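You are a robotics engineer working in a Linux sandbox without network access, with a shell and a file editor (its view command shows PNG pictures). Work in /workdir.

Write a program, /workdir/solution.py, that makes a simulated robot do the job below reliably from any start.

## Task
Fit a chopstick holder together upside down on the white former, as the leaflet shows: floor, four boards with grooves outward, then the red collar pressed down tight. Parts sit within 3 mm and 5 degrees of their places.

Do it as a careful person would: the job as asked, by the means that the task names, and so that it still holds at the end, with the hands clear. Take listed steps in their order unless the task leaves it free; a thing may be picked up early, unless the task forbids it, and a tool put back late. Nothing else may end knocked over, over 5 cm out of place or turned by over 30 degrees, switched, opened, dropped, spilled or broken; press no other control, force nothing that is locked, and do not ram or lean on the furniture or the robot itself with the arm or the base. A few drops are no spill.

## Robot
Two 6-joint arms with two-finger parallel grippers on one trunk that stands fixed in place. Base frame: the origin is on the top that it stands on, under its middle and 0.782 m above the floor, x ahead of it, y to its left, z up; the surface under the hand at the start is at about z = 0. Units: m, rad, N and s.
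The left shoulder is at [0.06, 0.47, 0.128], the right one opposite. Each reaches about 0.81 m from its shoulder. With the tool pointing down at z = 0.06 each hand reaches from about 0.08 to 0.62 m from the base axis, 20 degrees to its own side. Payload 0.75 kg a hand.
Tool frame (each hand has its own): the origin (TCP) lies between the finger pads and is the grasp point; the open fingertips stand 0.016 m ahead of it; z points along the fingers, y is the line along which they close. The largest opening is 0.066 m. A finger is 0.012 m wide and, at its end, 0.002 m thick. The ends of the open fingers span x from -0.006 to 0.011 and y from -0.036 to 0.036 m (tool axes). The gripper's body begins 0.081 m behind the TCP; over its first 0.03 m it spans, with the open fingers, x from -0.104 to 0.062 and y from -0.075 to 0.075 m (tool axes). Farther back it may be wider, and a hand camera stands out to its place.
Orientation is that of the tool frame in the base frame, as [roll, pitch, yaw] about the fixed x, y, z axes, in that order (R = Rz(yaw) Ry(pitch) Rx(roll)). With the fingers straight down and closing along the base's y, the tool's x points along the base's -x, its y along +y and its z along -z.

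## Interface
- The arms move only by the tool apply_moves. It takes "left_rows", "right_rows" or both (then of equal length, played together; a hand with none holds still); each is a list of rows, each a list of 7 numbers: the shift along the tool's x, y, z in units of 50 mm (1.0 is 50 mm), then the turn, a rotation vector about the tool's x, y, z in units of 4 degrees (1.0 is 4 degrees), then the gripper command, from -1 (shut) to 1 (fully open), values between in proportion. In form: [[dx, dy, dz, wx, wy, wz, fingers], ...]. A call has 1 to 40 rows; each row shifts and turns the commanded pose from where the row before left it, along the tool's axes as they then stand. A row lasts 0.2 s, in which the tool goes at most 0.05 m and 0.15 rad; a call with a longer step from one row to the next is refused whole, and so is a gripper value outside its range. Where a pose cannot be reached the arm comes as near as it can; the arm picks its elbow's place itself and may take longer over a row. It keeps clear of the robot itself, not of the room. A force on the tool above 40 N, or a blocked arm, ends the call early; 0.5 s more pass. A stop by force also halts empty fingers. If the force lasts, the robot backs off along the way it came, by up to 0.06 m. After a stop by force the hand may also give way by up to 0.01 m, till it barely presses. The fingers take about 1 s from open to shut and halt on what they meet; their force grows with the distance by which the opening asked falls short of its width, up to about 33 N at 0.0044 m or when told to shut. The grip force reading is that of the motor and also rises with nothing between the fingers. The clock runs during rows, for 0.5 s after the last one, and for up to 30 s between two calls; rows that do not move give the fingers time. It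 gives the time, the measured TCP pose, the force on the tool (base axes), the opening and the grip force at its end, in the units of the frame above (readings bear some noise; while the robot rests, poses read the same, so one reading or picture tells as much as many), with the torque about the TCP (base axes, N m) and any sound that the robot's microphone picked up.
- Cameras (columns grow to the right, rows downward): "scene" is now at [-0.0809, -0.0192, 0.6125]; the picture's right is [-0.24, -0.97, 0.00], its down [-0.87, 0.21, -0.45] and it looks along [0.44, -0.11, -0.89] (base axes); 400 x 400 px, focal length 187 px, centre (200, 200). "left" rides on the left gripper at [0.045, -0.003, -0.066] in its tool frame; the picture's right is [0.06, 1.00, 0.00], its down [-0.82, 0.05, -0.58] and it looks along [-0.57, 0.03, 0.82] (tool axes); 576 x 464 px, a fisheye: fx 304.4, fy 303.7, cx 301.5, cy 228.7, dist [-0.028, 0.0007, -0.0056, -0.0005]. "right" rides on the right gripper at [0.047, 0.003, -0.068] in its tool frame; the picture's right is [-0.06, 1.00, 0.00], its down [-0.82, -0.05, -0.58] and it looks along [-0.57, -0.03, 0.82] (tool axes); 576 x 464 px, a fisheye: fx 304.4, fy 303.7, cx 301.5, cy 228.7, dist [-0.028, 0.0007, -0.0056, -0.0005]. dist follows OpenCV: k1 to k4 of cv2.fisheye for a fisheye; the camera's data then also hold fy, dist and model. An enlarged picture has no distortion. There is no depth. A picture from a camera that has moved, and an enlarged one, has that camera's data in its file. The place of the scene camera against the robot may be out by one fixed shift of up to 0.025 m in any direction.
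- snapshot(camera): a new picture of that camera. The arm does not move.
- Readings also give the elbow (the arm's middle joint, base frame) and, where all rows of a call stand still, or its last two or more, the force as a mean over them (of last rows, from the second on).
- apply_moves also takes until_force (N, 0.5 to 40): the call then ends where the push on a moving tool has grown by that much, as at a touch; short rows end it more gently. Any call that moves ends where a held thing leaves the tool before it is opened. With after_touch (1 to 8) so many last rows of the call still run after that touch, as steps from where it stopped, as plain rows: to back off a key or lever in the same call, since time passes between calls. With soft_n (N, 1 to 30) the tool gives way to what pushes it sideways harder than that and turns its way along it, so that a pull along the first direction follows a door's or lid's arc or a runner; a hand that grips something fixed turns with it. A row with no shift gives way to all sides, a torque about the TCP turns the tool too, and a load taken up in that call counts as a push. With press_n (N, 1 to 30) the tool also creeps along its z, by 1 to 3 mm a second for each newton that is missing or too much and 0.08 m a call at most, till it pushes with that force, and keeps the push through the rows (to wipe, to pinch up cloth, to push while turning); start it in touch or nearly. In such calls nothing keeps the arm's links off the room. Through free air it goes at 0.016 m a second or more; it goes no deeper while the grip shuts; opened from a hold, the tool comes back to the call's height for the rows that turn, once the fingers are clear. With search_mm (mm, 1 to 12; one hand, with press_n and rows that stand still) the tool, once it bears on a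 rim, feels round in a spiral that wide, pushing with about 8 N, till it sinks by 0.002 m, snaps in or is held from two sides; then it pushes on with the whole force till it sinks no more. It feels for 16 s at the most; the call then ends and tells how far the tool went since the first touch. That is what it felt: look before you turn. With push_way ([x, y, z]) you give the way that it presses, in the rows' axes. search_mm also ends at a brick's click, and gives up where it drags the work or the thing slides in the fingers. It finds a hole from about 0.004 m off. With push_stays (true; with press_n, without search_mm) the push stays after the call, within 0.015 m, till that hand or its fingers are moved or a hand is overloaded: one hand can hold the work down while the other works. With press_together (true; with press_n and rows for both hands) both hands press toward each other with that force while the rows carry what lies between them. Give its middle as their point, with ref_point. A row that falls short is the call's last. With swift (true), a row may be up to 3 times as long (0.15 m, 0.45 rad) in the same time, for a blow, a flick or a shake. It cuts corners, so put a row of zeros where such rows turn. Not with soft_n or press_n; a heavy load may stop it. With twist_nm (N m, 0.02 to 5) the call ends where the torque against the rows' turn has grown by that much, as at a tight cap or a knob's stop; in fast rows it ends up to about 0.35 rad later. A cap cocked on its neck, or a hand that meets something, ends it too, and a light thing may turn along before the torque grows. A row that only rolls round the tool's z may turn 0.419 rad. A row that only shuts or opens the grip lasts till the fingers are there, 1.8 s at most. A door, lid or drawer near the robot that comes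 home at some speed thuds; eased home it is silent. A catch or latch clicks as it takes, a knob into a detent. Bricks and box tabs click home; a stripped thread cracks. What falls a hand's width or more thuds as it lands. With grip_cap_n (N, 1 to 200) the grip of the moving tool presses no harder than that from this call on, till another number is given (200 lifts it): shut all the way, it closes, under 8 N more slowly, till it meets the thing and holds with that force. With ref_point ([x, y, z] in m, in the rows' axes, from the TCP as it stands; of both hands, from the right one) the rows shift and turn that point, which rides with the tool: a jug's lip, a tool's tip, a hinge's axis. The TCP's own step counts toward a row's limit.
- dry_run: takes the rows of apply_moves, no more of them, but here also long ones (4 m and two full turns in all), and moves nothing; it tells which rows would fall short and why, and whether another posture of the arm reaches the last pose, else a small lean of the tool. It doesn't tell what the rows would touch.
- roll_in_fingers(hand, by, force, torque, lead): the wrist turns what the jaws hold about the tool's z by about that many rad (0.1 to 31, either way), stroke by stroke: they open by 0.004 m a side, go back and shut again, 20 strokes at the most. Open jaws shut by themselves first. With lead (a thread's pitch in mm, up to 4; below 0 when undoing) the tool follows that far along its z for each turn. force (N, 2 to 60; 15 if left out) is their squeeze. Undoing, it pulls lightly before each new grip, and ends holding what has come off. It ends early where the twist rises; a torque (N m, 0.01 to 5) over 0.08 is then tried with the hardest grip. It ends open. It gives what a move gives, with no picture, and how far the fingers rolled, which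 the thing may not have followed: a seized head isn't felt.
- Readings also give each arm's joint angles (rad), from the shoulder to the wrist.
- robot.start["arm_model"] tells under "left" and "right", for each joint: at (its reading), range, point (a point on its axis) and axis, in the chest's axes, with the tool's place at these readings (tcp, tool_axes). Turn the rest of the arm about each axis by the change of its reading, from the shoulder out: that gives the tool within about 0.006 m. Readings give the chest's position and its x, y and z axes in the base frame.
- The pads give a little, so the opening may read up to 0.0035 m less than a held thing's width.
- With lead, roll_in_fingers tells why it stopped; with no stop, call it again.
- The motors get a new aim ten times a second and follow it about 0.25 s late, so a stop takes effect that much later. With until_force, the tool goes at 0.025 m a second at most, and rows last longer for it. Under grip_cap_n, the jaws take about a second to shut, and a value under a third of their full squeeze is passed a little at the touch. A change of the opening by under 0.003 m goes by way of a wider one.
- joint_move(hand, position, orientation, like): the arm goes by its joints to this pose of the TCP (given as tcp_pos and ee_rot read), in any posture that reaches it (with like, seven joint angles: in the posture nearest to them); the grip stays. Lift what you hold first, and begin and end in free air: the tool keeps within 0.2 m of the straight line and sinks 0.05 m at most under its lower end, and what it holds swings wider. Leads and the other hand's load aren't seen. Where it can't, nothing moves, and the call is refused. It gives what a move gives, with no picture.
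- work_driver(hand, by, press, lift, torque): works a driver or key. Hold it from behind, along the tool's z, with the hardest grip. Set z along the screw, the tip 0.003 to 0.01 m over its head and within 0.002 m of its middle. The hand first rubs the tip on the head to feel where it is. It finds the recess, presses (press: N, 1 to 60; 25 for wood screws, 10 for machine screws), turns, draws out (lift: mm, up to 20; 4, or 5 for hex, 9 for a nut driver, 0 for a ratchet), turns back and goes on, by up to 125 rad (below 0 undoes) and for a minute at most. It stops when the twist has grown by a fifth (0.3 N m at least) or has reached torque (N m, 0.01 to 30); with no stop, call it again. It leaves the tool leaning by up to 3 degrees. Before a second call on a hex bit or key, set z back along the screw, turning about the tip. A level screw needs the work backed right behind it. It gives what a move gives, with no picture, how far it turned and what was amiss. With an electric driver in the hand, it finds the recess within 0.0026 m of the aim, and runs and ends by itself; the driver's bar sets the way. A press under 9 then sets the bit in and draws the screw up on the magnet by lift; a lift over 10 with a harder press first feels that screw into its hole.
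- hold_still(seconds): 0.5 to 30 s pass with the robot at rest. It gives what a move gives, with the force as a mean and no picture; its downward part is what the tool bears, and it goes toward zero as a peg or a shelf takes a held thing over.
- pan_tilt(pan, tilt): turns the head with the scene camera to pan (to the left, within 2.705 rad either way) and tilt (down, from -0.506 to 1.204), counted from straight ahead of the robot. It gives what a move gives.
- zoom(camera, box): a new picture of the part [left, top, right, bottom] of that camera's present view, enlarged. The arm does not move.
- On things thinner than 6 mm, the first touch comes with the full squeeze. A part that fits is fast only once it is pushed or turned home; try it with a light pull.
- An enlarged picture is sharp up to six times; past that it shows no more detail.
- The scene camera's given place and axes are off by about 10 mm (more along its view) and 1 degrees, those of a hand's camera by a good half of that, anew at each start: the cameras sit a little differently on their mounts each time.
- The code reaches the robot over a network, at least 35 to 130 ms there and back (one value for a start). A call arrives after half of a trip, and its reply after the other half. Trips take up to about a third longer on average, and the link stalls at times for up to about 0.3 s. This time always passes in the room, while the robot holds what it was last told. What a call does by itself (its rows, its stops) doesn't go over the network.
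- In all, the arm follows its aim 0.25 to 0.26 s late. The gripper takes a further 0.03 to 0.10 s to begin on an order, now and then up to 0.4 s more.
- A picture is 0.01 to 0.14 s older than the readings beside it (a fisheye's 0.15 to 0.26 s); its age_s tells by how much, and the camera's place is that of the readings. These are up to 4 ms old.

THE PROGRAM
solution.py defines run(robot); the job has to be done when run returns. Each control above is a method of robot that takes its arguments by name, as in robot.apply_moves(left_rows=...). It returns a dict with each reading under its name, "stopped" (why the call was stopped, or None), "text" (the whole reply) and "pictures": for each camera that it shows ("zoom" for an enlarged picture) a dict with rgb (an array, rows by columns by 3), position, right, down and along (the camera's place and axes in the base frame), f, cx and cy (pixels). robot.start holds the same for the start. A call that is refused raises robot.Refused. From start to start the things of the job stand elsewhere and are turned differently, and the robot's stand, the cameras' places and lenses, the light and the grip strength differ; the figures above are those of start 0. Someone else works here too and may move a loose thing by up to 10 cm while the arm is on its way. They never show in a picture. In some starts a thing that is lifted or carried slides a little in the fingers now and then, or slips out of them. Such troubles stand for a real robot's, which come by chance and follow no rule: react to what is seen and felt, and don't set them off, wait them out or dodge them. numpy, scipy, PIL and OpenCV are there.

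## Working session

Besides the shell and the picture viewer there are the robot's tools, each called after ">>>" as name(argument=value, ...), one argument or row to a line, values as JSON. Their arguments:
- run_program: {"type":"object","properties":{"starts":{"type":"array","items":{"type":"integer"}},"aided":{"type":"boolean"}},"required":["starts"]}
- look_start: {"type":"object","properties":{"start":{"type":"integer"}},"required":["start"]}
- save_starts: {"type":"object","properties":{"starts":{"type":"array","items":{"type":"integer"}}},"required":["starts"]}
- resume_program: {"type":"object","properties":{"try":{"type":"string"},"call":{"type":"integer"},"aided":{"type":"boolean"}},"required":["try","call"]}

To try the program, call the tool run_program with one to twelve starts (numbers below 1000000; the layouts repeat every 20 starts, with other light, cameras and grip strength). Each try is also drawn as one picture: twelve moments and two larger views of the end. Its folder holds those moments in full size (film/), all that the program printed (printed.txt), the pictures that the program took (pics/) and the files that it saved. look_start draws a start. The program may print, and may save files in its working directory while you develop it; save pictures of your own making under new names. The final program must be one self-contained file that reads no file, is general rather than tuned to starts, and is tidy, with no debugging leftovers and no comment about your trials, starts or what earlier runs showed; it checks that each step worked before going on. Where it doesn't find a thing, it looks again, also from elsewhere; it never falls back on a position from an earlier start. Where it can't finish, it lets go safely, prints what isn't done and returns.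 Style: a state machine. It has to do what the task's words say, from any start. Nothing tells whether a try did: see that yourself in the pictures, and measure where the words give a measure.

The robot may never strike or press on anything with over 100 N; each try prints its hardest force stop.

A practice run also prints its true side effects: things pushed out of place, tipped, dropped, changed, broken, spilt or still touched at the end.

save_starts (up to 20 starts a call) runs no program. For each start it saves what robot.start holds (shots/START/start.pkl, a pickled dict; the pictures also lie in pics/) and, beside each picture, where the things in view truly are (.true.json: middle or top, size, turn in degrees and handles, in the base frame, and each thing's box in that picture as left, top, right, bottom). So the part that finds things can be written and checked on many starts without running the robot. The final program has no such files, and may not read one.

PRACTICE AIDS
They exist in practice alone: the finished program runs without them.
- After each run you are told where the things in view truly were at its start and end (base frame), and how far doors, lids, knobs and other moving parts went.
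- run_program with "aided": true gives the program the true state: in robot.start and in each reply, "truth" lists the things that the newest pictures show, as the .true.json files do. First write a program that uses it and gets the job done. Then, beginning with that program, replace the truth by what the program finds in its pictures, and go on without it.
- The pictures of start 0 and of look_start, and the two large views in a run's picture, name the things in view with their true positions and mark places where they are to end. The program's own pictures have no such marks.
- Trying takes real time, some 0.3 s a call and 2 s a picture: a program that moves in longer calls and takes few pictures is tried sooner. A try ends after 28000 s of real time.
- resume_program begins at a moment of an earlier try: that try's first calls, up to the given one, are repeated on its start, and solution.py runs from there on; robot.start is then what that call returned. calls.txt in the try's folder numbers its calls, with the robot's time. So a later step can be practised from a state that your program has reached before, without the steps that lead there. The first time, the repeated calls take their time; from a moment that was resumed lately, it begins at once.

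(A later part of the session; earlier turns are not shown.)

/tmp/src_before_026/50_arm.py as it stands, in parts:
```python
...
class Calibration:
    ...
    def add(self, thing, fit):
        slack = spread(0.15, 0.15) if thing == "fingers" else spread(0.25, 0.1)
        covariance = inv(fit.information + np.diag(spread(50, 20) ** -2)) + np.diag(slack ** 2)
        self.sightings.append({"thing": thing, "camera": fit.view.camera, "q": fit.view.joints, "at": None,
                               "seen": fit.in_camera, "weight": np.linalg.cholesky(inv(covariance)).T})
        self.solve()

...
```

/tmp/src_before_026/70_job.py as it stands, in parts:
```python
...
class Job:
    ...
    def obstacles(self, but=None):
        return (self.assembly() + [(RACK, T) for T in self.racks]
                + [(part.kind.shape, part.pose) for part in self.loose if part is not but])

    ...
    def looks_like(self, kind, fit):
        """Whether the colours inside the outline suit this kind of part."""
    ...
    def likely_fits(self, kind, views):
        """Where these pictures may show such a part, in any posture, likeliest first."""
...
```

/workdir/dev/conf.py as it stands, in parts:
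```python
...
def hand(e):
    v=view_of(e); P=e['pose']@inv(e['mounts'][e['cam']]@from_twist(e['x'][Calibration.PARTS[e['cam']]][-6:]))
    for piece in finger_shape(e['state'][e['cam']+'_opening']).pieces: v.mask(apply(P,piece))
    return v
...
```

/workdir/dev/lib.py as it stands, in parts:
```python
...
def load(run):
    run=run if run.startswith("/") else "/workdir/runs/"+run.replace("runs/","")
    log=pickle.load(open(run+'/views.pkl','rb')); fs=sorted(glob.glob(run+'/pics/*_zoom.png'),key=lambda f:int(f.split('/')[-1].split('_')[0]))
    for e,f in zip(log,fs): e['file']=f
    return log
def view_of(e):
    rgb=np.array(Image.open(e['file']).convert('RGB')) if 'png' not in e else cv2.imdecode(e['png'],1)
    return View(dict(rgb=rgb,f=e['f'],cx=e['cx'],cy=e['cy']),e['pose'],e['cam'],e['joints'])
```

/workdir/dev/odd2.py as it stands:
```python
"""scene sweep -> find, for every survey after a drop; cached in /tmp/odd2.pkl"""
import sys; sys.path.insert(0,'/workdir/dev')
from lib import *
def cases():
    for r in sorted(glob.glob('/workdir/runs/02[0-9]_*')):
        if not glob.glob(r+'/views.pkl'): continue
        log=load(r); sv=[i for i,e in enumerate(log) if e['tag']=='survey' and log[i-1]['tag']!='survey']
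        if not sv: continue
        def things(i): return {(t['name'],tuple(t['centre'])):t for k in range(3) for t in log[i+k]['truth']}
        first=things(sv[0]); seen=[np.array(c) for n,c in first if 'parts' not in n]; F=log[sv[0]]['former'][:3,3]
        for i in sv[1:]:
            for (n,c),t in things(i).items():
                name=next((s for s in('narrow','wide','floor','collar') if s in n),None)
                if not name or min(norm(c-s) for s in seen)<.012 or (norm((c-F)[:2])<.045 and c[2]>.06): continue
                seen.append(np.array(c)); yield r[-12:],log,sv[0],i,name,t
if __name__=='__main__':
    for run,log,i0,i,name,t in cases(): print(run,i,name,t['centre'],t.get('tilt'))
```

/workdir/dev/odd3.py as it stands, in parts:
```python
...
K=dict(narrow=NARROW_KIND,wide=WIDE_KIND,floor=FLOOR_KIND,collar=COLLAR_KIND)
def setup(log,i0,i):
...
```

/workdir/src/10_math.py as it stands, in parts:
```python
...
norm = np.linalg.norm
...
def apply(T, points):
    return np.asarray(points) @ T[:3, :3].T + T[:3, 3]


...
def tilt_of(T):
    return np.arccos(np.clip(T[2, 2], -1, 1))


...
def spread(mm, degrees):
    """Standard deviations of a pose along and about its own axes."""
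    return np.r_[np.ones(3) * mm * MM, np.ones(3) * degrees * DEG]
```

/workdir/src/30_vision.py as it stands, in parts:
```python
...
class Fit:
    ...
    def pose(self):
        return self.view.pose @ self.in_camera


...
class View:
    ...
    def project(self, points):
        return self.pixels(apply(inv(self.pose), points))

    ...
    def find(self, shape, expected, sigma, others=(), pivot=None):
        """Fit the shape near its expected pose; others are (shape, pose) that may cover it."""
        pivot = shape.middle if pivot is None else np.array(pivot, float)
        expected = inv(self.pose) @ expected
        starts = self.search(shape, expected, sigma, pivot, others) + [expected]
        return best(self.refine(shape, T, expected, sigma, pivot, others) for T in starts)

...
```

```bash
cd /workdir && cat dev/odd3.py dev/lib.py dev/hooks.py dev/inject.py tools/sum.sh; ls runs | tail -12
```

```text
"""likely_fits on every saved drop"""
from plan import *
from odd2 import cases
import lib
K=dict(narrow=NARROW_KIND,wide=WIDE_KIND,floor=FLOOR_KIND,collar=COLLAR_KIND)
def setup(log,i0,i):
    j=Job(Fake()); j.former=log[i]['former']; j.dropped=True
    j.first_views=[view_of(log[i0+k]) for k in range(3)]; j.last_views=[view_of(log[i+k]) for k in range(3)]
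    k=i; oth=[]
    while k<len(log) and log[k]['tag']=='survey' and log[k]['cam']=='scene':
        for f in log[k]['fits']:
            if len(f['others'])>len(oth): oth=f['others']
        k+=1
    oth=[(getattr(lib,n),T) for n,T in oth] or [(FORMER,j.former)]
    j.obstacles=lambda but=None: oth
    for v,f in zip(j.last_views,j.first_views): v.ignore_edges_of(f)
    return j
if __name__=='__main__':
  for n,(run,log,i0,i,name,t) in enumerate(cases()):
    if n%2!=int(sys.argv[1]): continue
    j=setup(log,i0,i); kind=K[name]; c=np.array(t['centre'])
    taken=any(norm(apply(T,s.middle)-c)<.02 and s is kind.shape for s,T in j.obstacles())
    fits=j.likely_fits(kind,j.last_views); d=[norm(apply(f.pose,kind.shape.middle)-c) for f in fits]
    r=next((k for k,x in enumerate(d) if x<.03),None)
    print(run,i,name,c,'tilt',t.get('tilt'),'TAKEN' if taken else '','rank',r,'of',len(fits),'' if r is None else '%.2f %.0fmm'%(fits[r].support,d[r]*1e3),'ghost %.2f'%max([f.support for f,x in zip(fits,d) if x>.05],default=0),flush=True)
import sys,glob,pickle,time,json
sys.path[:0]=['/workdir/tools']
from vl import mont
for _f in sorted(glob.glob('/workdir/src/[0-9]*.py')): exec(compile(open(_f).read(),_f,'exec'))
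np.set_printoptions(suppress=True,linewidth=200,precision=2)
def sh(T):
    v=to_twist(T); return ' '.join('%7.2f'%a for a in np.r_[v[:3]*1e3,np.degrees(v[3:])])
def camT(p):
    R=np.c_[p['right'],p['down'],p['along']]; u,_,v=np.linalg.svd(R); return pose(u@v,p['position'])
def toolT(st,h): return pose(Rotation.from_euler('xyz',st[h+'_ee_rot']).as_matrix(),st[h+'_tcp_pos'])
def draw(view,shape,Tc,others=(),im=None,s=2,col=(0,255,0),most=200):
    if im is None: im=cv2.resize(view.rgb,None,fx=s,fy=s,interpolation=cv2.INTER_CUBIC)
    u=view.pixels(apply(Tc,shape.points[view.visible(shape,Tc,others,most)]))
    for q in u: cv2.circle(im,tuple(int(x) for x in np.round(((q+.5)*s-.5)*8)),8*s,col,-1,cv2.LINE_AA,3)
    return im
def fit_geometry(build,g,views,Ts,fixed=(),reaches=(8,6,5,4,3,3,2),extra=None):
    """build(**g mm) -> (edges, lines, pieces)"""
    names=[k for k in g if k not in fixed]; g=dict(g)
    for r in reaches:
        S=Shape(*build(**g)); E=np.array(list(build(**g)[0])+list(build(**g)[1]),float)
        s=norm(S.points-E[S.owner,0],axis=1)/norm(E[S.owner,1]-E[S.owner,0],axis=1)
        dP=[]
        for k in names:
            b=build(**{**g,k:g[k]+1e-3}); d=(np.array(list(b[0])+list(b[1]),float)-E)/1e-3
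            dP.append(d[S.owner,0]*(1-s[:,None])+d[S.owner,1]*s[:,None])
        dP=np.array(dP); A=[];y=[];w=[]
        for i,(v,T) in enumerate(zip(views,Ts)):
            idx=v.visible(S,T,(),500); u,n,_=v.normals(T,S.points[idx],S.ways[idx]); o,c=v.edge_offsets(u,n,S.dark[idx],r)
            J=v.jacobian(T,S.points[idx],n); a=np.zeros((len(idx),len(names)+6*len(views)))
            a[:,:len(names)]=np.einsum('kij,ij->ik',dP[:,idx],J[:,:3]); a[:,len(names)+6*i:len(names)+6*i+6]=J*[1e-3,1e-3,1e-3,.02,.02,.02]
            A.append(a);y.append(o);w.append(np.clip(c/.025-.4,0,1))
        A=np.vstack(A);y=np.concatenate(y);w=np.concatenate(w); x=np.zeros(A.shape[1])
        for _ in range(10):
            W=w/(1+((y-A@x)/(r/3))**2); x=np.linalg.solve(A.T@(A*W[:,None])+np.eye(len(x))*.3,A.T@(W*y))
        for k,d in zip(names,x): g[k]+=d
        Ts=[T@from_twist(x[len(names)+6*i:len(names)+6*i+6]*[1e-3,1e-3,1e-3,.02,.02,.02]) for i,T in enumerate(Ts)]
    print({k:round(float(v),2) for k,v in g.items()},'med',np.median(abs(y-A@x)[w>.5]).round(2))
    return g,Ts
from PIL import Image
def load(run):
    run=run if run.startswith("/") else "/workdir/runs/"+run.replace("runs/","")
    log=pickle.load(open(run+'/views.pkl','rb')); fs=sorted(glob.glob(run+'/pics/*_zoom.png'),key=lambda f:int(f.split('/')[-1].split('_')[0]))
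    for e,f in zip(log,fs): e['file']=f
    return log
def view_of(e):
    rgb=np.array(Image.open(e['file']).convert('RGB')) if 'png' not in e else cv2.imdecode(e['png'],1)
    return View(dict(rgb=rgb,f=e['f'],cx=e['cx'],cy=e['cy']),e['pose'],e['cam'],e['joints'])


# ---- development hooks
import pickle as _pk, time as _tm
np.set_printoptions(suppress=True, linewidth=200, precision=2)
_LOG=[]; _MOVES=[]; _TRUTH=[]
def sh(T):
    v=to_twist(T); return '['+' '.join('%.1f'%a for a in v[:3]*1e3)+' | '+' '.join('%.1f'%a for a in np.degrees(v[3:]))+']'
def _name(shape):
    return next((k for k,v in globals().items() if v is shape),'fingers')
_look=Rig.look
def _look2(self,camera,*a,**k):
    v=_look(self,camera,*a,**k); v.n=len(_LOG)
    _LOG.append(dict(truth=_TRUTH[-1],cam=camera,call=self.robot._n,f=v.f,cx=v.centre[0]+.5,cy=v.centre[1]+.5,pose=v.pose.copy(),joints=v.joints,fits=[],tag=getattr(self,'tag',''),x=self.calibration.x.copy(),mounts=self.calibration.mounts,former=self.calibration.former,
       state={k:w for k,w in self.state.items() if k not in('pictures','text')}))
    return v
Rig.look=_look2
_find=View.find
def _find2(self,shape,expected,sigma,others=(),pivot=None,**k):
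    f=_find(self,shape,expected,sigma,others,pivot,**k)
    _LOG[self.n]['fits'].append(dict(shape=_name(shape),expected=expected,sigma=sigma,others=[(_name(s),T) for s,T in others],pivot=pivot,pose=self.pose.copy(),in_camera=f.in_camera,support=f.support,information=f.information,mask=np.packbits(self.masked)))
    print('    . pic',self.n,self.camera,_name(shape),'sup %.2f'%f.support,'d',sh(inv(expected)@f.pose))
    return f
View.find=_find2
_send=Arm.send
def _send2(self,*a,**k):
    q0=self.joints; a0=self.linkage.joints(self.aim)
    try: r=_send(self,*a,**k)
    except Trouble:
        print('    ! call',self.rig.robot._n,self.name,'at',sh(self.pose),[l for l in self.rig.state['text'].split('\n') if not l.startswith(('t:','left_','right_','chest','head'))]); raise
    st=self.rig.state
    if self.rig.tag=='press_collar': print('    press z %.1f aim %.1f'%(apply(self.pose,FINGERTIP)[2]*1e3,(self.aim[2,3]-self.read_pose()[2,3])*1e3),self.reading('ft_force'),self.opening)
    _MOVES.append(dict(hand=self.name,call=self.rig.robot._n,q0=q0,a0=a0,aims=np.array([self.linkage.joints(T) for T in a[0]]),a1=self.linkage.joints(self.aim),q1=self.joints,force=self.reading('ft_force'),opening=self.opening,tag=getattr(self.rig,'tag','')))
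    extra=[l for l in st['text'].split('\n') if not any(l.startswith(w) for w in('t:','left_','right_','chest','head','left joints','right joints'))]
    if r or extra: print('    ! call',self.rig.robot._n,self.name,r,extra)
    return r
Arm.send=_send2
_settle=Arm.settle
def _settle2(self,goal,points=(FINGERTIP,),*a,**k):
    n=self.rig.robot._n; o=self.off(goal,points); r=_settle(self,goal,points,*a,**k)
    print('    ~ settle',self.name,'%.1f -> %.1f in %d'%(o*1e3,self.off(goal,points)*1e3,self.rig.robot._n-n),'call',self.rig.robot._n); return r
Arm.settle=_settle2
_grip=Arm.grip
def _grip2(self,*a,**k):
    T=self.pose; r=_grip(self,*a,**k)
    print('    # grip',self.name,'%.1f'%(self.opening*1e3),'F',self.reading('grasp_force'),'moved',sh(inv(T)@self.pose),'call',self.rig.robot._n); return r
Arm.grip=_grip2
def _wrap_state(name):
    f=getattr(Job,name)
    def g(self):
        self.rig.tag=name; print('>>',name,self.step.name if self.step else '','call',self.rig.robot._n,'pic',len(_LOG),'t',self.rig.state['t'])
        try: return f(self)
        finally:
            if name=='review': print('   REVIEW',' '.join('[%.1f %.1f %.1f|%.1f %.1f %.1f]'%(*(s.miss[:3]*1e3),*np.degrees(s.miss[3:])) for s in self.steps if s.seen is not None))
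            if name=='gauge_collar': print('   GAUGE centre %.2f'%(apply(self.collar.seen,COLLAR.middle)[2]*1e3),np.degrees(self.collar.miss[3:]),[t.get('centre') for t in _TRUTH[-1] if 'collar' in t['name']])
            if name=='survey': print('   LOOSE',[(_name(p.kind.shape),sh(p.pose),bool(p.odd)) for p in self.loose])
    setattr(Job,name,g)
for _s in State:
    _wrap_state(_s.name.lower())
_ml=Job.measure_load
def _ml2(self,arm,*a):
    A=arm.load.in_hand; _ml(self,arm,*a); B=arm.load.in_hand
    d=apply(inv(B),FINGERTIP)-apply(inv(A),FINGERTIP); r=to_twist(inv(A)@B)[3:]
    if norm(d)>2.5e-3 or norm(r)>2.5*DEG: print('   SLID',_name(arm.load.shape),'pic',len(_LOG)-1,d*1e3,np.degrees(r),'tips now',apply(inv(B),FINGERTIP)*1e3)
Job.measure_load=_ml2
_loc=Job.locate
def _loc2(self,arm):
    F=_loc(self,arm); print('    = held vs seat',sh(inv(F@self.step.seat)@arm.load_pose),arm.reading('ft_force')); return F
Job.locate=_loc2
_run=run
def run(robot):
    t=_tm.process_time()
    z=robot.zoom
    def zoom(**k):
        r=z(**k); _TRUTH.append(r.get('truth') or []); return r
    robot.zoom=zoom
    import sys; sys.stdout=open('out.txt','w',buffering=1)
    try: _run(robot)
    finally:
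        _pk.dump(_LOG,open('views.pkl','wb')); _pk.dump(_MOVES,open('moves.pkl','wb')); print('cpu %.0f s, %d pictures'%(_tm.process_time()-t,len(_LOG)))


# ---- fault injection: drop each part once
_send3=Arm.send; _INJ=dict(rng=None,left=None,done=set(),job=None)
_pick=Job.pick
def _pick2(self):
    _INJ['job']=self
    if _INJ['rng'] is None: _INJ['rng']=np.random.default_rng(int(abs(self.rig.calibration.mounts['scene'][:3,3]).sum()*1e7))
    r=_INJ['rng']
    if self.step.name not in _INJ['done'] and _INJ['left'] is None:
        _INJ['done'].add(self.step.name)
        far={'floor':.35,'collar':.55,'right narrow board':.3}.get(self.step.name,.7)
        _INJ['left']=r.uniform(.02,.045) if r.random()<.4 else r.uniform(.045,far)
        if r.random()<.3: _INJ['left']=None
    return _pick(self)
Job.pick=_pick2
def _send4(self,aims,*a,**k):
    job=_INJ['job']
    if self.load and _INJ['left'] is not None and self.fingers==0 and sum(bool(x.load) for x in job.arms)==1:
        P=self.aim
        for i,T in enumerate(aims):
            _INJ['left']-=apart(P,T) if i else 0; P=T
            if _INJ['left']<0:
                _INJ['left']=None; _send3(self,aims[:i+1],0)
                print('INJECT',job.step.name,self.rig.tag,self.name,sh(self.load_pose),'call',self.rig.robot._n,'pic',len(_LOG))
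                self.fingers=min(WIDEST,self.opening+.005); _send3(self,aims[i+1:i+2],2); _send3(self,[shift(z=z)@self.aim for z in (.01,.02,.03,.04)],2); self.fingers=0; _send3(self,[],2)
                raise Trouble('injected drop')
    return _send3(self,aims,*a,**k)
Arm.send=_send4
MOST_TROUBLES=60
_recover=Job.recover
def _recover2(self):
    n=self.step.name if self.step else 'end'; _INJ[n]=_INJ.get(n,0)+1
    return State.FINISH if _INJ[n]>6 else _recover(self)
Job.recover=_recover2
_survey=Job.survey
def _survey2(self):
    try: return _survey(self)
    except Trouble as t:
        print('Trouble (dev stop)',t)
        if t.weight>1: return State.FINISH
        raise
Job.survey=_survey2
#!/bin/bash
# sum.sh RUNPREFIX : short account of each try
for d in /workdir/runs/$1*; do echo "== $(basename $d): $(grep '^>>' $d/out.txt | awk '{printf "%s ", $2}' | sed 's/place_//g; s/review/r/g; s/lean_board/L/g; s/hand_over/H/g; s/calibrate/C/g; s/survey/S/g; s/pick/P/g;s/press_collar/press/g;s/gauge_collar/G/g;s/recover/REC/g')"
grep -E 'Trouble|SLID|^    !|INJECT|Not in place|fitted together' $d/out.txt | cut -c1-${2:-170}; grep GAUGE $d/out.txt | cut -c16-22 | tr -d "\n"; tail -1 $d/out.txt; done
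026_start302
026_start303
026_start305
026_start307
026_start308
026_start309
027_start309
028_start309
029_start201
029_start208
029_start209
029_start219
```

```bash
cd /workdir && cat src/40_shapes.py src/60_parts.py
```

```text
# ---------------------------------------------------------------- the things, in their own frames

TRAY_TOP = 9 * MM
PEDESTAL_TOP = 25 * MM
PLATE_TOP = 14 * MM
FORMER_TOP = 114 * MM
COLLAR_HEIGHT = 18 * MM
BOARD_THICKNESS = 5.5 * MM
TAPER = 6 / 118
FINGERTIP = np.array([3.4, 0, 16]) * MM
WIDEST = 66 * MM


def square(half, z):
    return np.array([[half, half, z], [-half, half, z], [-half, -half, z], [half, -half, z]]) * MM


def ring(corners):
    return list(zip(corners, np.roll(corners, -1, axis=0)))


def frame_walls(section):
    """The four mitred walls of a square frame with this cross section (half width, z)."""
    wall = np.array([[r, side * r, z] for r, z in section for side in (-1, 1)]) * MM
    return [apply(turn("z", k * np.pi / 2), wall) for k in range(4)]


def circle(radius, z):
    angles = np.arange(12) * np.pi / 6
    return np.c_[radius * np.cos(angles), radius * np.sin(angles), np.full(12, z)] * MM


def block(xs, ys, zs):
    return np.array([[x, y, z] for x in xs for y in ys for z in zs]) * MM


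def solid(pieces):
    """A shape that is only kept clear of, never looked for."""
    edges = [piece[[face[k - 1], face[k]]] for piece in pieces for face in ConvexHull(piece).simplices
             for k in range(3)]
    return Shape(edges, pieces=pieces, spacing=10 * MM)


def former_shape():
    foot, top, plate = square(29.55, 14), square(24.45, 114), square(64.7, 13.3)
    edges = ring(plate) + ring(square(46.25, 24)) + ring(square(39.15, 24))
    edges += ring(top) + list(zip(foot, top)) + ring(circle(2.3, 119))
    pieces = [np.r_[foot, top], np.r_[square(64.7, 0), plate]]
    return Shape(edges, pieces=pieces + frame_walls([(35.6, 14), (46.25, 14), (46.25, 24), (39.15, 24)]))


def floor_shape():
    bottom, top = square(23.9, 0), square(23.9, 5)
    return Shape(ring(top) + ring(bottom) + ring(circle(4.2, 5)), pieces=[np.r_[bottom, top]])


def board_shape(half):
    """A side board standing on its wide end: z up, grooves toward +x; half is that end's, in mm."""
    def width(z):
        return half - TAPER * z

    def face(side, outline):
        return np.c_[np.full(len(outline), side * BOARD_THICKNESS / 2), np.array(outline) * MM]

    def mirrored(outline):
        return [(-y, z) for y, z in reversed(outline)]

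    right = [(17.5, 4.2), (half - 3, -1.8), (half, -1.8), (width(118), 118), (16.05, 118), (13.15, 109)]
    front, back = (face(side, right + mirrored(right)) for side in (1, -1))
    edges = ring(front) + ring(back) + list(zip(front, back))[2:-2]
    grooves = [face(1, [(width(z) - 1, z), (1 - width(z), z)]) for z in (22.5, 38.7, 75.3, 91.5)]
    body = [(half, 0), (width(109), 109)]
    leg = [(width(109), 109), (width(118), 118), (16.05, 118), (13.15, 109), (16, 90)]
    pieces = [np.r_[face(1, p), face(-1, p)] for p in (body + mirrored(body), leg, mirrored(leg))]
    return Shape(edges, grooves, pieces)


def collar_shape():
    section = [(44.45, 18), (33.85, 18), (32.4, 16.5), (32.4, 1.5), (33.85, 0), (44.45, 0)]
    edges = [edge for r, z in section for edge in ring(square(r, z))]
    pieces = frame_walls(section)
    for side in (1, -1):
        top, bottom = (np.array([[44.5, 10.8, z], [74.3, 10.8, z], [74.3, -10.8, z], [44.5, -10.8, z]])
                       * (side, 1, 1) * MM for z in (16.9, 1.2))
        edges += ring(top)[:3] + ring(bottom)[:3]
        pieces.append(np.r_[top, bottom])
    return Shape(edges, pieces=pieces)


def finger_shape(opening):
    """Both fingers in the tool frame, with the outline that their own camera sees."""
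    edges, pieces = [], []
    for side in (1, -1):
        corners = np.array([[8.4, 0.07, 16], [-1.6, 0.07, 16], [-14.0, 3.44, -19], [8.4, 1.58, 16],
                            [14.2, 15.1, -14], [-1.6, 1.6, 16], [-24, 6, -47], [-24, 25, -47],
                            [21, 4, -47], [21, 30, -47]]) * MM
        corners[:, 1] = side * (corners[:, 1] + opening / 2)
        edges += [corners[[0, 1]], corners[[1, 2]], corners[[3, 4]]]
        pieces.append(corners)
    return Shape(edges, pieces=pieces, spacing=0.7 * MM)


@cache
def hand_shape(opening):
    """The whole gripper in the tool frame: fingers, their roots, rail, camera blocks and wrist."""
    half = opening / 2 / MM
    pieces = [block((-24, 21), (side * (half + 4), side * (half + 36)), (-81, -47)) for side in (1, -1)]
    pieces += [block((-34, 34), (-104, 104), (-115, -78)), block((-106, -60), (-26, 26), (-128, -80)),
               block((30, 63), (-20, 20), (-112, -73)), block((-45, 45), (-45, 45), (-230, -115))]
    return solid(finger_shape(opening).pieces + pieces)


FORMER = former_shape()
FLOOR = floor_shape()
NARROW = board_shape(29.5)
WIDE = board_shape(35.0)
COLLAR = collar_shape()
RACK = solid([block((-11, 11), (-42, 42), (-2, 18))])
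PEDESTAL = solid([block((-12, 12), (-12, 12), (-16, -1))])
TRUNK = solid([block((-20, 20), (-20, 20), (0, 600))])
ARM_BASE = solid([np.r_[circle(75, 0), circle(75, 170)]])
HAND = hand_shape(WIDEST)


# ---------------------------------------------------------------- where parts rest, belong and are held

def fingers_at(point, lean, camera_side=1):
    """The tool with its fingertips at a point (mm), leaning toward +x, its camera on side +x or -x."""
    return (shift(*np.array(point) * MM) @ turn("y", lean * DEG) @ turn("z", np.pi * (camera_side > 0))
            @ DOWN @ shift(*-FINGERTIP))


@dataclass(eq=False)
class Hold:
    """A way for a hand to grip a part: the tool's pose in the part's frame and its width there."""
    hand: str
    tool: np.ndarray
    width: float
    can_place: bool = True
    behind: bool = False

    @property
    def opening(self):
        return min(WIDEST, self.width + 22 * MM)


@dataclass(eq=False)
class Kind:
    """A kind of part."""
    shape: Shape
    symmetry: int  # how many yaws leave it the same
    rest: np.ndarray  # its height on the tray
    stands: list  # the shapes that hold it there
    top: np.ndarray  # points that show from above when it is in its place
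    holds: list  # best first

    @property
    def is_board(self):
        return self.symmetry == 1

    def stands_at(self, T):
        return [(stand, T) for stand in self.stands]


@dataclass(eq=False)
class Loose:
    """A part that is not in its place yet."""
    kind: Kind
    pose: np.ndarray
    odd: bool


@dataclass(eq=False)
class Load:
    """A part in a hand: its pose there, and where it was taken."""
    shape: Shape
    hold: Hold
    in_hand: np.ndarray
    origin: np.ndarray


@dataclass(eq=False)
class Step:
    """A place on the former, and where the part in it was last seen (both in the former's frame)."""
    name: str
    kind: Kind
    seat: np.ndarray
    seen: np.ndarray = None
    pushes: int = 0

    @property
    def miss(self):
        """The twist from the seat to the part, about the part's middle."""
        middle = shift(*self.kind.shape.middle)
        return to_twist(inv(self.seat @ middle) @ self.seen @ middle)

    @property
    def stands_off(self):
        """Whether a board is there but does not lean on the former."""
        return self.seen is not None and self.miss[4] > 1.3 * DEG

    @property
    def seated(self):
        return self.seen is not None and norm(self.miss[:3]) < 3 * MM and norm(self.miss[3:]) < 5 * DEG


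def board_kind(shape):
    def holds(hand, x, z, lean, side):
        width = 2 * (shape.points[:, 1].max() - TAPER * z * MM)
        return [Hold(hand, turn("z", np.pi * behind) @ fingers_at((x, 0, z), lean, side), width,
                     lean < 10 and not behind, behind) for behind in (False, True)]

    def from_a_face(hand, z):
        leans = [(62, -1), (80, -1), (45, -1), (62, 1), (90, 1), (100, -1), (45, 1), (110, 1), (120, -1)]
        return [hold for lean, side in leans
                for hold in holds(hand, 5 * abs(np.cos(lean * DEG)) - 2.9, z, lean, side)]

    tops, tops_from_behind = zip(*(holds("right", x, z, lean, 1)
                                   for x, z, lean in ((3, 96, 6), (2, 101, 5), (1.5, 106, 4), (1, 110, 4))))
    return Kind(shape, 1, shift(z=TRAY_TOP), [RACK], block([0], (-9, -3, 3, 9), [109]),
                [*tops, *holds("left", -5, 73, 62, -1), *from_a_face("left", 75), *holds("left", -1, 71, 58, -1),
                 *tops_from_behind, *from_a_face("right", 96), *from_a_face("right", 108)])


@cache
def holds_beside(kind, held):
    """The other hand's holds that leave room for this one."""
    return [hold for hold in kind.holds
            if hold.hand != held.hand and HAND.gap(held.tool, [(HAND, hold.tool)]) > 3 * MM]


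FLOOR_KIND = Kind(FLOOR, 4, shift(z=PEDESTAL_TOP), [PEDESTAL], circle(15, 5), [
    Hold("right", fingers_at((x, 0, 5 * np.sin(lean * DEG) - depth), lean), 48 * MM)
    for x, depth in ((0, 4), (0, 1.2), (14, 1.2)) for lean in (20, 35, 8, 48)])
COLLAR_KIND = Kind(COLLAR, 2, shift(z=TRAY_TOP), [], square(39, 18), [
    Hold("right", fingers_at((x, 0, 3), lean), 21.6 * MM) for x, lean in ((61, 0), (60, 20), (64, -15))])
NARROW_KIND = board_kind(NARROW)
WIDE_KIND = board_kind(WIDE)

BOARD_ENDS = np.array([[0, 0, 0], [0, 0, 0.1]])
COLLAR_BOTTOM = 61.6 * MM  # where it has wedged the boards tight


def beside_former(azimuth, radius, z=PLATE_TOP):
    """An upright board in the former's frame, grooves outward."""
    return turn("z", azimuth) @ shift(radius, 0, z)


def leaflet_steps():
    boards = [("right narrow", NARROW_KIND, 270), ("left narrow", NARROW_KIND, 90),
              ("near wide", WIDE_KIND, 180), ("far wide", WIDE_KIND, 360)]
    return ([Step("floor", FLOOR_KIND, shift(z=FORMER_TOP) @ turn("z", -np.pi / 2))]
            + [Step(f"{name} board", kind, beside_former(azimuth * DEG, 32.3 * MM) @ turn("y", -TAPER))
               for name, kind, azimuth in boards]
            + [Step("collar", COLLAR_KIND, shift(z=COLLAR_BOTTOM) @ turn("z", -np.pi / 2))])
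```

```bash
cd /workdir/dev && cat odd2.py | head -30; cat > why2.py <<'EOF'
"""why2.py RUN I0 SURVEYPIC name x y z : the reasons for which confirm turns fits down"""
from conf import *
log=load(sys.argv[1]); i0=int(sys.argv[2]); i=int(sys.argv[3]); kind=K[sys.argv[4]]; shape=kind.shape; c=np.array(sys.argv[5:8],float)
j=setup(log,i0,i); allf=j.likely_fits(kind,j.last_views); fits=[f for f in allf if norm(apply(f.pose,shape.middle)-c)<.05]
d=lambda f:'%.2f/sh%.2f/%dmm/t%d/n%s'%(f.support,f.shown,norm(apply(f.pose,shape.middle)-c)*1e3,np.degrees(tilt_of(f.pose)),f.pose[:3,0].round(2))
print([d(f) for f in fits[:4]])
k=i
while k<len(log) and log[k]['tag']=='survey':
    if log[k]['cam']!='scene' and (abs(view_of(log[k]).project(c)-288)<110).all():
        v=hand(log[k]); print(k,log[k]['cam'],(v.pose[:3,3]-c).round(3))
        for f in sorted([v.find(shape,f.pose,spread(9,8),j.obstacles()) for f in fits[:8]],key=lambda f:-f.support)[:5]:
            a=fits[0].view.find(shape,f.pose,spread(2.5,1),j.obstacles())
            print('    ',d(f),'again',d(a),'looks',j.looks_like(kind,f),'low %.0f'%(apply(f.pose,shape.points)[:,2].min()*1e3))
    k+=1
EOF
grep -n -E "^>> (survey|recover)|INJECT|LOOSE|Trouble" ../runs/029_start208/out.txt | cut -c1-260; grep -n -E "^>> (survey|recover)|INJECT|Trouble" ../runs/029_start201/out.txt | cut -c1-200 | tail -8
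python3 - <<'EOF'
import pickle
for r,i in (('029_start208',99),('029_start201',260)):
    log=pickle.load(open('/workdir/runs/%s/views.pkl'%r,'rb'))
    print(r,[k for k,e in enumerate(log) if e['tag']=='survey' and log[k-1]['tag']!='survey'])
    s=set()
    for k in range(3):
        for t in log[i+k]['truth']:
            if 'board' in t['name'] or 'side' in t['name']: s.add((t['name'],tuple(t['centre']),t.get('tilt')))
    print(s)
EOF
```

```text
"""scene sweep -> find, for every survey after a drop; cached in /tmp/odd2.pkl"""
import sys; sys.path.insert(0,'/workdir/dev')
from lib import *
def cases():
    for r in sorted(glob.glob('/workdir/runs/02[0-9]_*')):
        if not glob.glob(r+'/views.pkl'): continue
        log=load(r); sv=[i for i,e in enumerate(log) if e['tag']=='survey' and log[i-1]['tag']!='survey']
        if not sv: continue
        def things(i): return {(t['name'],tuple(t['centre'])):t for k in range(3) for t in log[i+k]['truth']}
        first=things(sv[0]); seen=[np.array(c) for n,c in first if 'parts' not in n]; F=log[sv[0]]['former'][:3,3]
        for i in sv[1:]:
            for (n,c),t in things(i).items():
                name=next((s for s in('narrow','wide','floor','collar') if s in n),None)
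                if not name or min(norm(c-s) for s in seen)<.012 or (norm((c-F)[:2])<.045 and c[2]>.06): continue
                seen.append(np.array(c)); yield r[-12:],log,sv[0],i,name,t
if __name__=='__main__':
    for run,log,i0,i,name,t in cases(): print(run,i,name,t['centre'],t.get('tilt'))
38:>> survey floor call 43 pic 12 t 86.8
88:   LOOSE [('FLOOR', '[201.7 78.9 25.2 | 0.7 -1.3 -0.6]', False), ('NARROW', '[178.5 175.2 8.2 | -0.3 -0.3 179.5]', False), ('NARROW', '[379.0 -294.6 8.7 | -0.8 0.4 177.0]', False), ('WIDE', '[259.1 174.2 8.6 | -0.6 -0.4 179.6]', False), ('WIDE', '[339.7 173
99:INJECT floor place_floor right [202.6 76.8 100.2 | -0.8 -2.0 -91.3] call 72 pic 27
100:Trouble in PLACE_FLOOR: injected drop
101:>> recover floor call 75 pic 27 t 119.2
112:>> survey floor call 87 pic 31 t 136.1
163:   LOOSE [('FLOOR', '[201.4 76.5 25.3 | 0.7 -1.3 -1.1]', False), ('NARROW', '[178.6 175.1 8.2 | -0.4 -0.2 179.5]', False), ('NARROW', '[379.0 -294.6 8.8 | -0.8 0.4 177.0]', False), ('WIDE', '[259.1 174.3 8.5 | -0.6 -0.5 179.6]', False), ('WIDE', '[339.7 17
202:>> survey right narrow board call 137 pic 52 t 188.0
732:   LOOSE [('NARROW', '[178.6 175.2 8.2 | -0.3 -0.3 179.5]', False), ('WIDE', '[259.1 174.3 8.5 | -0.6 -0.4 179.6]', False), ('WIDE', '[339.8 173.4 8.4 | -0.8 -0.4 179.6]', False), ('COLLAR', '[170.1 -304.4 10.0 | -9.2 -1.9 143.1]', False)]
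743:INJECT right narrow board hand_over left [182.1 133.3 53.4 | 1.5 -0.2 171.3] call 258 pic 95
744:Trouble in HAND_OVER: injected drop
745:>> recover right narrow board call 261 pic 95 t 483.4
764:>> survey right narrow board call 274 pic 99 t 506.2
1368:   LOOSE [('WIDE', '[259.0 174.2 8.6 | -0.6 -0.4 179.6]', False), ('WIDE', '[339.7 173.4 8.5 | -0.8 -0.4 179.6]', False), ('COLLAR', '[170.0 -304.4 10.1 | -9.2 -1.9 143.1]', False)]
1369:Trouble (dev stop) the right narrow board is not to be seen
1466:Trouble in PUSH_FREE: the far wide board could not be gripped and was pushed aside
1467:>> recover far wide board call 638 pic 240 t 1087.9
1501:>> survey far wide board call 651 pic 244 t 1107.4
1613:INJECT far wide board hand_over left [209.9 -40.7 153.9 | -0.2 0.1 -39.9] call 681 pic 255
1615:Trouble in HAND_OVER: injected drop
1616:>> recover far wide board call 684 pic 255 t 1176.3
1650:>> survey far wide board call 696 pic 259 t 1195.8
2268:Trouble (dev stop) the far wide board is not to be seen
029_start208 [12, 31, 52, 99]
{('narrow side board', (0.38, -0.293, 0.068), 0), ('wide side board', (0.26, 0.172, 0.068), 0), ('wide side board', (0.34, 0.171, 0.068), 0), ('parts board', (0.294, -0.324, 0.014), 0), ('narrow side board', (0.181, 0.065, 0.035), 93)}
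029_start201 [12, 34, 58, 83, 100, 122, 143, 159, 189, 215, 233, 244, 259]
{('wide side board', (0.295, -0.149, 0.073), 3), ('wide side board', (0.149, -0.115, 0.032), 93), ('parts board', (0.276, -0.355, 0.014), 0), ('narrow side board', (0.324, -0.121, 0.073), 3), ('narrow side board', (0.325, -0.18, 0.073), 3)}
```

```bash
cd /workdir/dev && (python3 why2.py 029_start208 12 99 narrow .181 .065 .035 > /tmp/a.txt & python3 why2.py 029_start201 12 259 wide .149 -.115 .032 > /tmp/b.txt; wait); cat /tmp/a.txt /tmp/b.txt
```

```text
['0.96/sh0.46/3mm/t92/n[-1.    0.07 -0.01]', '0.95/sh0.46/3mm/t92/n[ 1.   -0.07  0.01]', '0.94/sh0.46/3mm/t92/n[ 1.   -0.07  0.  ]', '0.74/sh0.43/5mm/t86/n[-0.99  0.1  -0.03]']
110 left [0.   0.12 0.23]
     0.94/sh0.12/3mm/t93/n[ 1.   -0.07  0.  ] again 0.94/sh0.46/2mm/t93/n[ 1.   -0.07  0.01] looks True low 7
     0.93/sh0.12/4mm/t97/n[ 1.   -0.07  0.  ] again 0.88/sh0.46/4mm/t97/n[ 1.   -0.04  0.01] looks True low 6
     0.92/sh0.11/8mm/t100/n[ 1.   -0.07  0.  ] again 0.85/sh0.46/5mm/t99/n[ 1.   -0.02  0.01] looks True low 3
     0.91/sh0.12/4mm/t82/n[ 1.   -0.07  0.  ] again 0.73/sh0.46/4mm/t81/n[ 1.   -0.07  0.  ] looks True low -5
     0.78/sh0.12/4mm/t97/n[-1.    0.07 -0.  ] again 0.86/sh0.46/4mm/t96/n[-1.    0.04 -0.01] looks True low 6
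111 left [-0.    0.    0.23]
     0.98/sh0.12/3mm/t94/n[-1.    0.07 -0.  ] again 0.91/sh0.46/2mm/t94/n[-1.    0.06 -0.01] looks True low 7
     0.98/sh0.12/4mm/t81/n[-1.    0.07 -0.  ] again 0.70/sh0.46/4mm/t81/n[-1.    0.07 -0.01] looks True low -3
     0.96/sh0.12/5mm/t100/n[ 1.   -0.06 -0.03] again 0.88/sh0.47/3mm/t99/n[ 1.   -0.02  0.01] looks True low -1
     0.94/sh0.12/3mm/t95/n[ 1.   -0.07  0.  ] again 0.90/sh0.46/2mm/t94/n[ 1.   -0.06  0.01] looks True low 7
     0.94/sh0.12/3mm/t94/n[ 1.   -0.07  0.  ] again 0.91/sh0.46/2mm/t94/n[ 1.   -0.06  0.01] looks True low 7
112 left [0.05 0.   0.23]
     0.98/sh0.14/16mm/t92/n[-0.96  0.04  0.26] again 0.59/sh0.68/9mm/t91/n[-0.96  0.05  0.26] looks True low -1
     0.98/sh0.14/16mm/t82/n[-0.96  0.04  0.26] again 0.60/sh0.67/9mm/t82/n[-0.97  0.05  0.26] looks True low -9
     0.95/sh0.14/16mm/t92/n[ 0.96 -0.04 -0.26] again 0.62/sh0.67/9mm/t92/n[ 0.96 -0.04 -0.26] looks True low -0
     0.94/sh0.13/17mm/t92/n[ 0.96 -0.04 -0.26] again 0.63/sh0.68/9mm/t92/n[ 0.96 -0.04 -0.26] looks True low -2
     0.92/sh0.14/18mm/t91/n[ 0.96 -0.04 -0.26] again 0.45/sh0.68/11mm/t91/n[ 0.96 -0.04 -0.26] looks True low -4
113 left [ 0.05 -0.13  0.23]
     0.88/sh0.12/15mm/t78/n[-0.96  0.04  0.27] again 0.55/sh0.68/9mm/t79/n[-0.96  0.02  0.27] looks True low -7
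     0.85/sh0.12/16mm/t100/n[-0.96  0.04  0.27] again 0.39/sh0.69/9mm/t100/n[-0.96  0.04  0.28] looks True low -1
     0.76/sh0.12/21mm/t94/n[ 0.96 -0.04 -0.27] again 0.57/sh0.68/13mm/t94/n[ 0.96 -0.03 -0.28] looks True low -2
     0.75/sh0.12/17mm/t93/n[ 0.96 -0.04 -0.27] again 0.65/sh0.69/9mm/t93/n[ 0.96 -0.04 -0.27] looks True low 4
     0.74/sh0.12/18mm/t93/n[ 0.96 -0.04 -0.27] again 0.58/sh0.69/18mm/t93/n[ 0.96 -0.03 -0.27] looks True low 6
114 left [0.   0.04 0.23]
     0.94/sh0.13/4mm/t93/n[-1.    0.07  0.01] again 0.94/sh0.46/2mm/t93/n[-1.    0.07 -0.01] looks True low 6
     0.92/sh0.14/8mm/t86/n[-1.    0.07  0.  ] again 0.70/sh0.47/6mm/t86/n[-1.    0.1   0.01] looks True low -6
     0.91/sh0.13/6mm/t101/n[ 1.   -0.06 -0.04] again 0.88/sh0.47/4mm/t100/n[ 1.   -0.02  0.01] looks True low 1
     0.87/sh0.14/6mm/t96/n[ 1.   -0.06 -0.04] again 0.57/sh0.50/5mm/t95/n[ 1.   -0.09 -0.04] looks True low 6
     0.86/sh0.13/4mm/t93/n[ 1.   -0.07 -0.01] again 0.94/sh0.46/2mm/t93/n[ 1.   -0.07  0.  ] looks True low 6
115 left [-0.03  0.15  0.23]
     0.86/sh0.21/4mm/t92/n[-1.    0.07  0.  ] again 0.95/sh0.46/2mm/t92/n[-1.    0.07 -0.01] looks True low 7
     0.86/sh0.21/4mm/t93/n[ 1.   -0.07  0.  ] again 0.94/sh0.46/2mm/t92/n[ 1.   -0.07  0.01] looks True low 8
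     0.80/sh0.20/4mm/t95/n[ 1.   -0.06  0.01] again 0.91/sh0.46/2mm/t94/n[ 1.   -0.05  0.01] looks True low 5
     0.72/sh0.17/14mm/t106/n[ 1.   -0.03  0.03] again 0.82/sh0.45/9mm/t105/n[1.   0.02 0.02] looks True low -8
     0.67/sh0.20/4mm/t80/n[-1.    0.06 -0.01] again 0.69/sh0.45/3mm/t80/n[-1.    0.06 -0.01] looks True low -7
116 left [0.11 0.02 0.23]
     0.92/sh0.50/5mm/t92/n[-1.    0.06  0.  ] again 0.95/sh0.46/2mm/t92/n[-1.    0.07 -0.01] looks True low 7
     0.80/sh0.11/24mm/t105/n[ 0.88 -0.01 -0.47] again 0.37/sh0.81/24mm/t105/n[ 0.88 -0.01 -0.47] looks True low -9
     0.78/sh0.51/5mm/t92/n[ 1.   -0.06 -0.  ] again 0.94/sh0.46/2mm/t92/n[ 1.   -0.07  0.01] looks True low 7
     0.77/sh0.51/5mm/t92/n[ 1.   -0.06 -0.  ] again 0.95/sh0.46/2mm/t92/n[ 1.   -0.07  0.01] looks True low 6
     0.77/sh0.51/5mm/t92/n[ 1.   -0.06 -0.  ] again 0.94/sh0.46/2mm/t92/n[ 1.   -0.07  0.01] looks True low 7
117 left [0.06 0.03 0.23]
     0.97/sh0.14/18mm/t90/n[-0.96  0.04  0.29] again 0.54/sh0.70/10mm/t90/n[-0.95  0.06  0.3 ] looks True low -4
     0.96/sh0.14/19mm/t84/n[-0.96  0.04  0.29] again 0.51/sh0.70/11mm/t83/n[-0.95  0.05  0.31] looks True low -10
     0.93/sh0.14/18mm/t90/n[ 0.96 -0.04 -0.29] again 0.57/sh0.70/10mm/t90/n[ 0.95 -0.05 -0.3 ] looks True low -4
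     0.90/sh0.14/20mm/t90/n[ 0.96 -0.03 -0.29] again 0.46/sh0.70/19mm/t90/n[ 0.95 -0.03 -0.3 ] looks True low -6
     0.90/sh0.13/20mm/t95/n[ 0.96 -0.04 -0.29] again 0.62/sh0.70/10mm/t95/n[ 0.96 -0.02 -0.29] looks True low -7
118 right [-0.01 -0.12  0.23]
     0.93/sh0.12/3mm/t83/n[-1.    0.06 -0.01] again 0.73/sh0.45/4mm/t83/n[-1.    0.08 -0.01] looks True low -0
     0.92/sh0.12/3mm/t92/n[-1.    0.07 -0.01] again 0.96/sh0.46/3mm/t92/n[-1.    0.07 -0.01] looks True low 6
     0.87/sh0.12/11mm/t99/n[ 1.   -0.06 -0.02] again 0.87/sh0.47/6mm/t98/n[ 1.   -0.03  0.  ] looks True low -2
     0.81/sh0.12/3mm/t92/n[ 1.   -0.07  0.01] again 0.95/sh0.46/3mm/t92/n[ 1.   -0.07  0.01] looks True low 6
     0.81/sh0.12/3mm/t92/n[ 1.   -0.07  0.01] again 0.95/sh0.46/3mm/t92/n[ 1.   -0.07  0.01] looks True low 6
119 left [-0.01  0.    0.23]
     0.94/sh0.13/4mm/t96/n[ 1.   -0.07  0.  ] again 0.88/sh0.46/4mm/t96/n[ 1.   -0.05  0.01] looks True low 8
     0.94/sh0.12/4mm/t78/n[-1.    0.07 -0.04] again 0.70/sh0.43/4mm/t78/n[-1.    0.05 -0.04] looks True low -4
     0.94/sh0.13/3mm/t97/n[ 1.   -0.07  0.  ] again 0.89/sh0.46/3mm/t96/n[ 1.   -0.04  0.01] looks True low 6
     0.94/sh0.13/3mm/t97/n[ 1.   -0.07  0.  ] again 0.89/sh0.46/3mm/t96/n[ 1.   -0.04  0.01] looks True low 6
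     0.90/sh0.13/4mm/t97/n[-1.    0.07 -0.  ] again 0.87/sh0.46/4mm/t96/n[-1.    0.04 -0.01] looks True low 6
['0.92/sh0.41/18mm/t92/n[ 0.78 -0.63  0.01]', '0.73/sh0.90/24mm/t90/n[ 0.29 -0.3  -0.91]', '0.75/sh0.58/23mm/t98/n[ 0.65 -0.73 -0.22]', '0.66/sh0.94/22mm/t103/n[ 0.5  -0.07 -0.87]']
264 left [-0.    0.11  0.23]
     0.90/sh0.10/13mm/t93/n[ 0.7  -0.62  0.35] again 0.98/sh0.09/15mm/t93/n[ 0.7  -0.61  0.37] looks True low -0
     0.87/sh0.10/23mm/t102/n[-0.7   0.61 -0.37] again 0.94/sh0.09/23mm/t102/n[-0.7   0.61 -0.38] looks True low -21
     0.84/sh0.36/5mm/t82/n[ 0.77 -0.63  0.01] again 0.77/sh0.42/5mm/t82/n[ 0.77 -0.63  0.01] looks True low -15
     0.74/sh0.09/22mm/t122/n[-0.7   0.61 -0.37] again 0.75/sh0.10/23mm/t122/n[-0.7   0.61 -0.37] looks True low -1
     0.63/sh0.74/25mm/t113/n[ 0.53  0.12 -0.84] again 0.65/sh0.91/22mm/t112/n[ 0.53  0.12 -0.84] looks True low -15
265 right [-0.    0.    0.23]
     0.96/sh0.11/4mm/t95/n[ 0.78 -0.63  0.02] again 0.61/sh0.39/4mm/t94/n[ 0.74 -0.67  0.03] looks True low -5
     0.94/sh0.10/8mm/t108/n[-0.77  0.63 -0.05] again 0.65/sh0.41/5mm/t106/n[-0.82  0.57 -0.03] looks True low -8
     0.93/sh0.11/4mm/t98/n[ 0.77 -0.63  0.05] again 0.90/sh0.42/2mm/t97/n[ 0.8  -0.6   0.01] looks True low -5
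     0.60/sh0.98/26mm/t89/n[ 0.06 -0.05 -1.  ] again 0.48/sh0.90/25mm/t89/n[ 0.07 -0.05 -1.  ] looks True low 32
     0.60/sh0.96/29mm/t104/n[ 0.21  0.15 -0.97] again 0.39/sh0.94/22mm/t104/n[ 0.21  0.15 -0.97] looks True low -3
266 right [ 0.04 -0.03  0.23]
     0.94/sh0.12/10mm/t93/n[ 0.77 -0.59 -0.24] again 0.66/sh0.61/6mm/t93/n[ 0.77 -0.59 -0.24] looks True low -8
     0.93/sh0.12/11mm/t88/n[ 0.77 -0.59 -0.24] again 0.62/sh0.61/7mm/t87/n[ 0.74 -0.63 -0.24] looks True low -13
     0.91/sh0.11/7mm/t102/n[-0.77  0.59  0.24] again 0.33/sh0.61/6mm/t102/n[-0.77  0.59  0.24] looks True low -14
     0.61/sh0.75/40mm/t115/n[ 0.62  0.38 -0.68] again 0.45/sh0.79/40mm/t115/n[ 0.62  0.38 -0.68] looks True low -17
     0.60/sh0.98/25mm/t102/n[-0.06  0.36 -0.93] again 0.34/sh0.78/24mm/t102/n[-0.06  0.35 -0.93] looks True low 11
267 right [0.04 0.1  0.23]
     0.85/sh0.11/7mm/t103/n[ 0.76 -0.63  0.13] again 0.64/sh0.30/7mm/t102/n[ 0.79 -0.6   0.15] looks True low -10
     0.85/sh0.10/14mm/t102/n[ 0.76 -0.63  0.13] again 0.63/sh0.30/13mm/t101/n[ 0.71 -0.69  0.14] looks True low -2
     0.65/sh0.47/33mm/t102/n[-0.49  0.59 -0.64] again 0.67/sh0.38/30mm/t102/n[-0.51  0.57 -0.65] looks True low 21
     0.58/sh0.97/25mm/t93/n[ 0.09 -0.17 -0.98] again 0.45/sh0.87/23mm/t92/n[ 0.09 -0.16 -0.98] looks True low 18
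     0.55/sh0.83/30mm/t109/n[ 0.36  0.15 -0.92] again 0.42/sh0.85/32mm/t109/n[ 0.36  0.15 -0.92] looks True low -5
270 right [-0.03  0.01  0.24]
     0.98/sh0.13/8mm/t94/n[ 0.76 -0.63  0.15] again 0.73/sh0.29/8mm/t93/n[ 0.76 -0.63  0.16] looks True low -5
     0.97/sh0.13/8mm/t88/n[ 0.76 -0.63  0.15] again 0.73/sh0.28/8mm/t87/n[ 0.74 -0.65  0.16] looks True low -8
     0.78/sh0.12/10mm/t109/n[-0.76  0.63 -0.15] again 0.59/sh0.28/10mm/t107/n[-0.79  0.59 -0.17] looks True low -6
     0.69/sh0.71/45mm/t142/n[ 0.6   0.56 -0.57] again 0.38/sh0.62/45mm/t142/n[ 0.59  0.57 -0.57] looks True low 0
     0.64/sh1.05/23mm/t100/n[ 0.01 -0.27 -0.96] again 0.39/sh0.88/21mm/t100/n[ 0.01 -0.27 -0.96] looks True low 17
```

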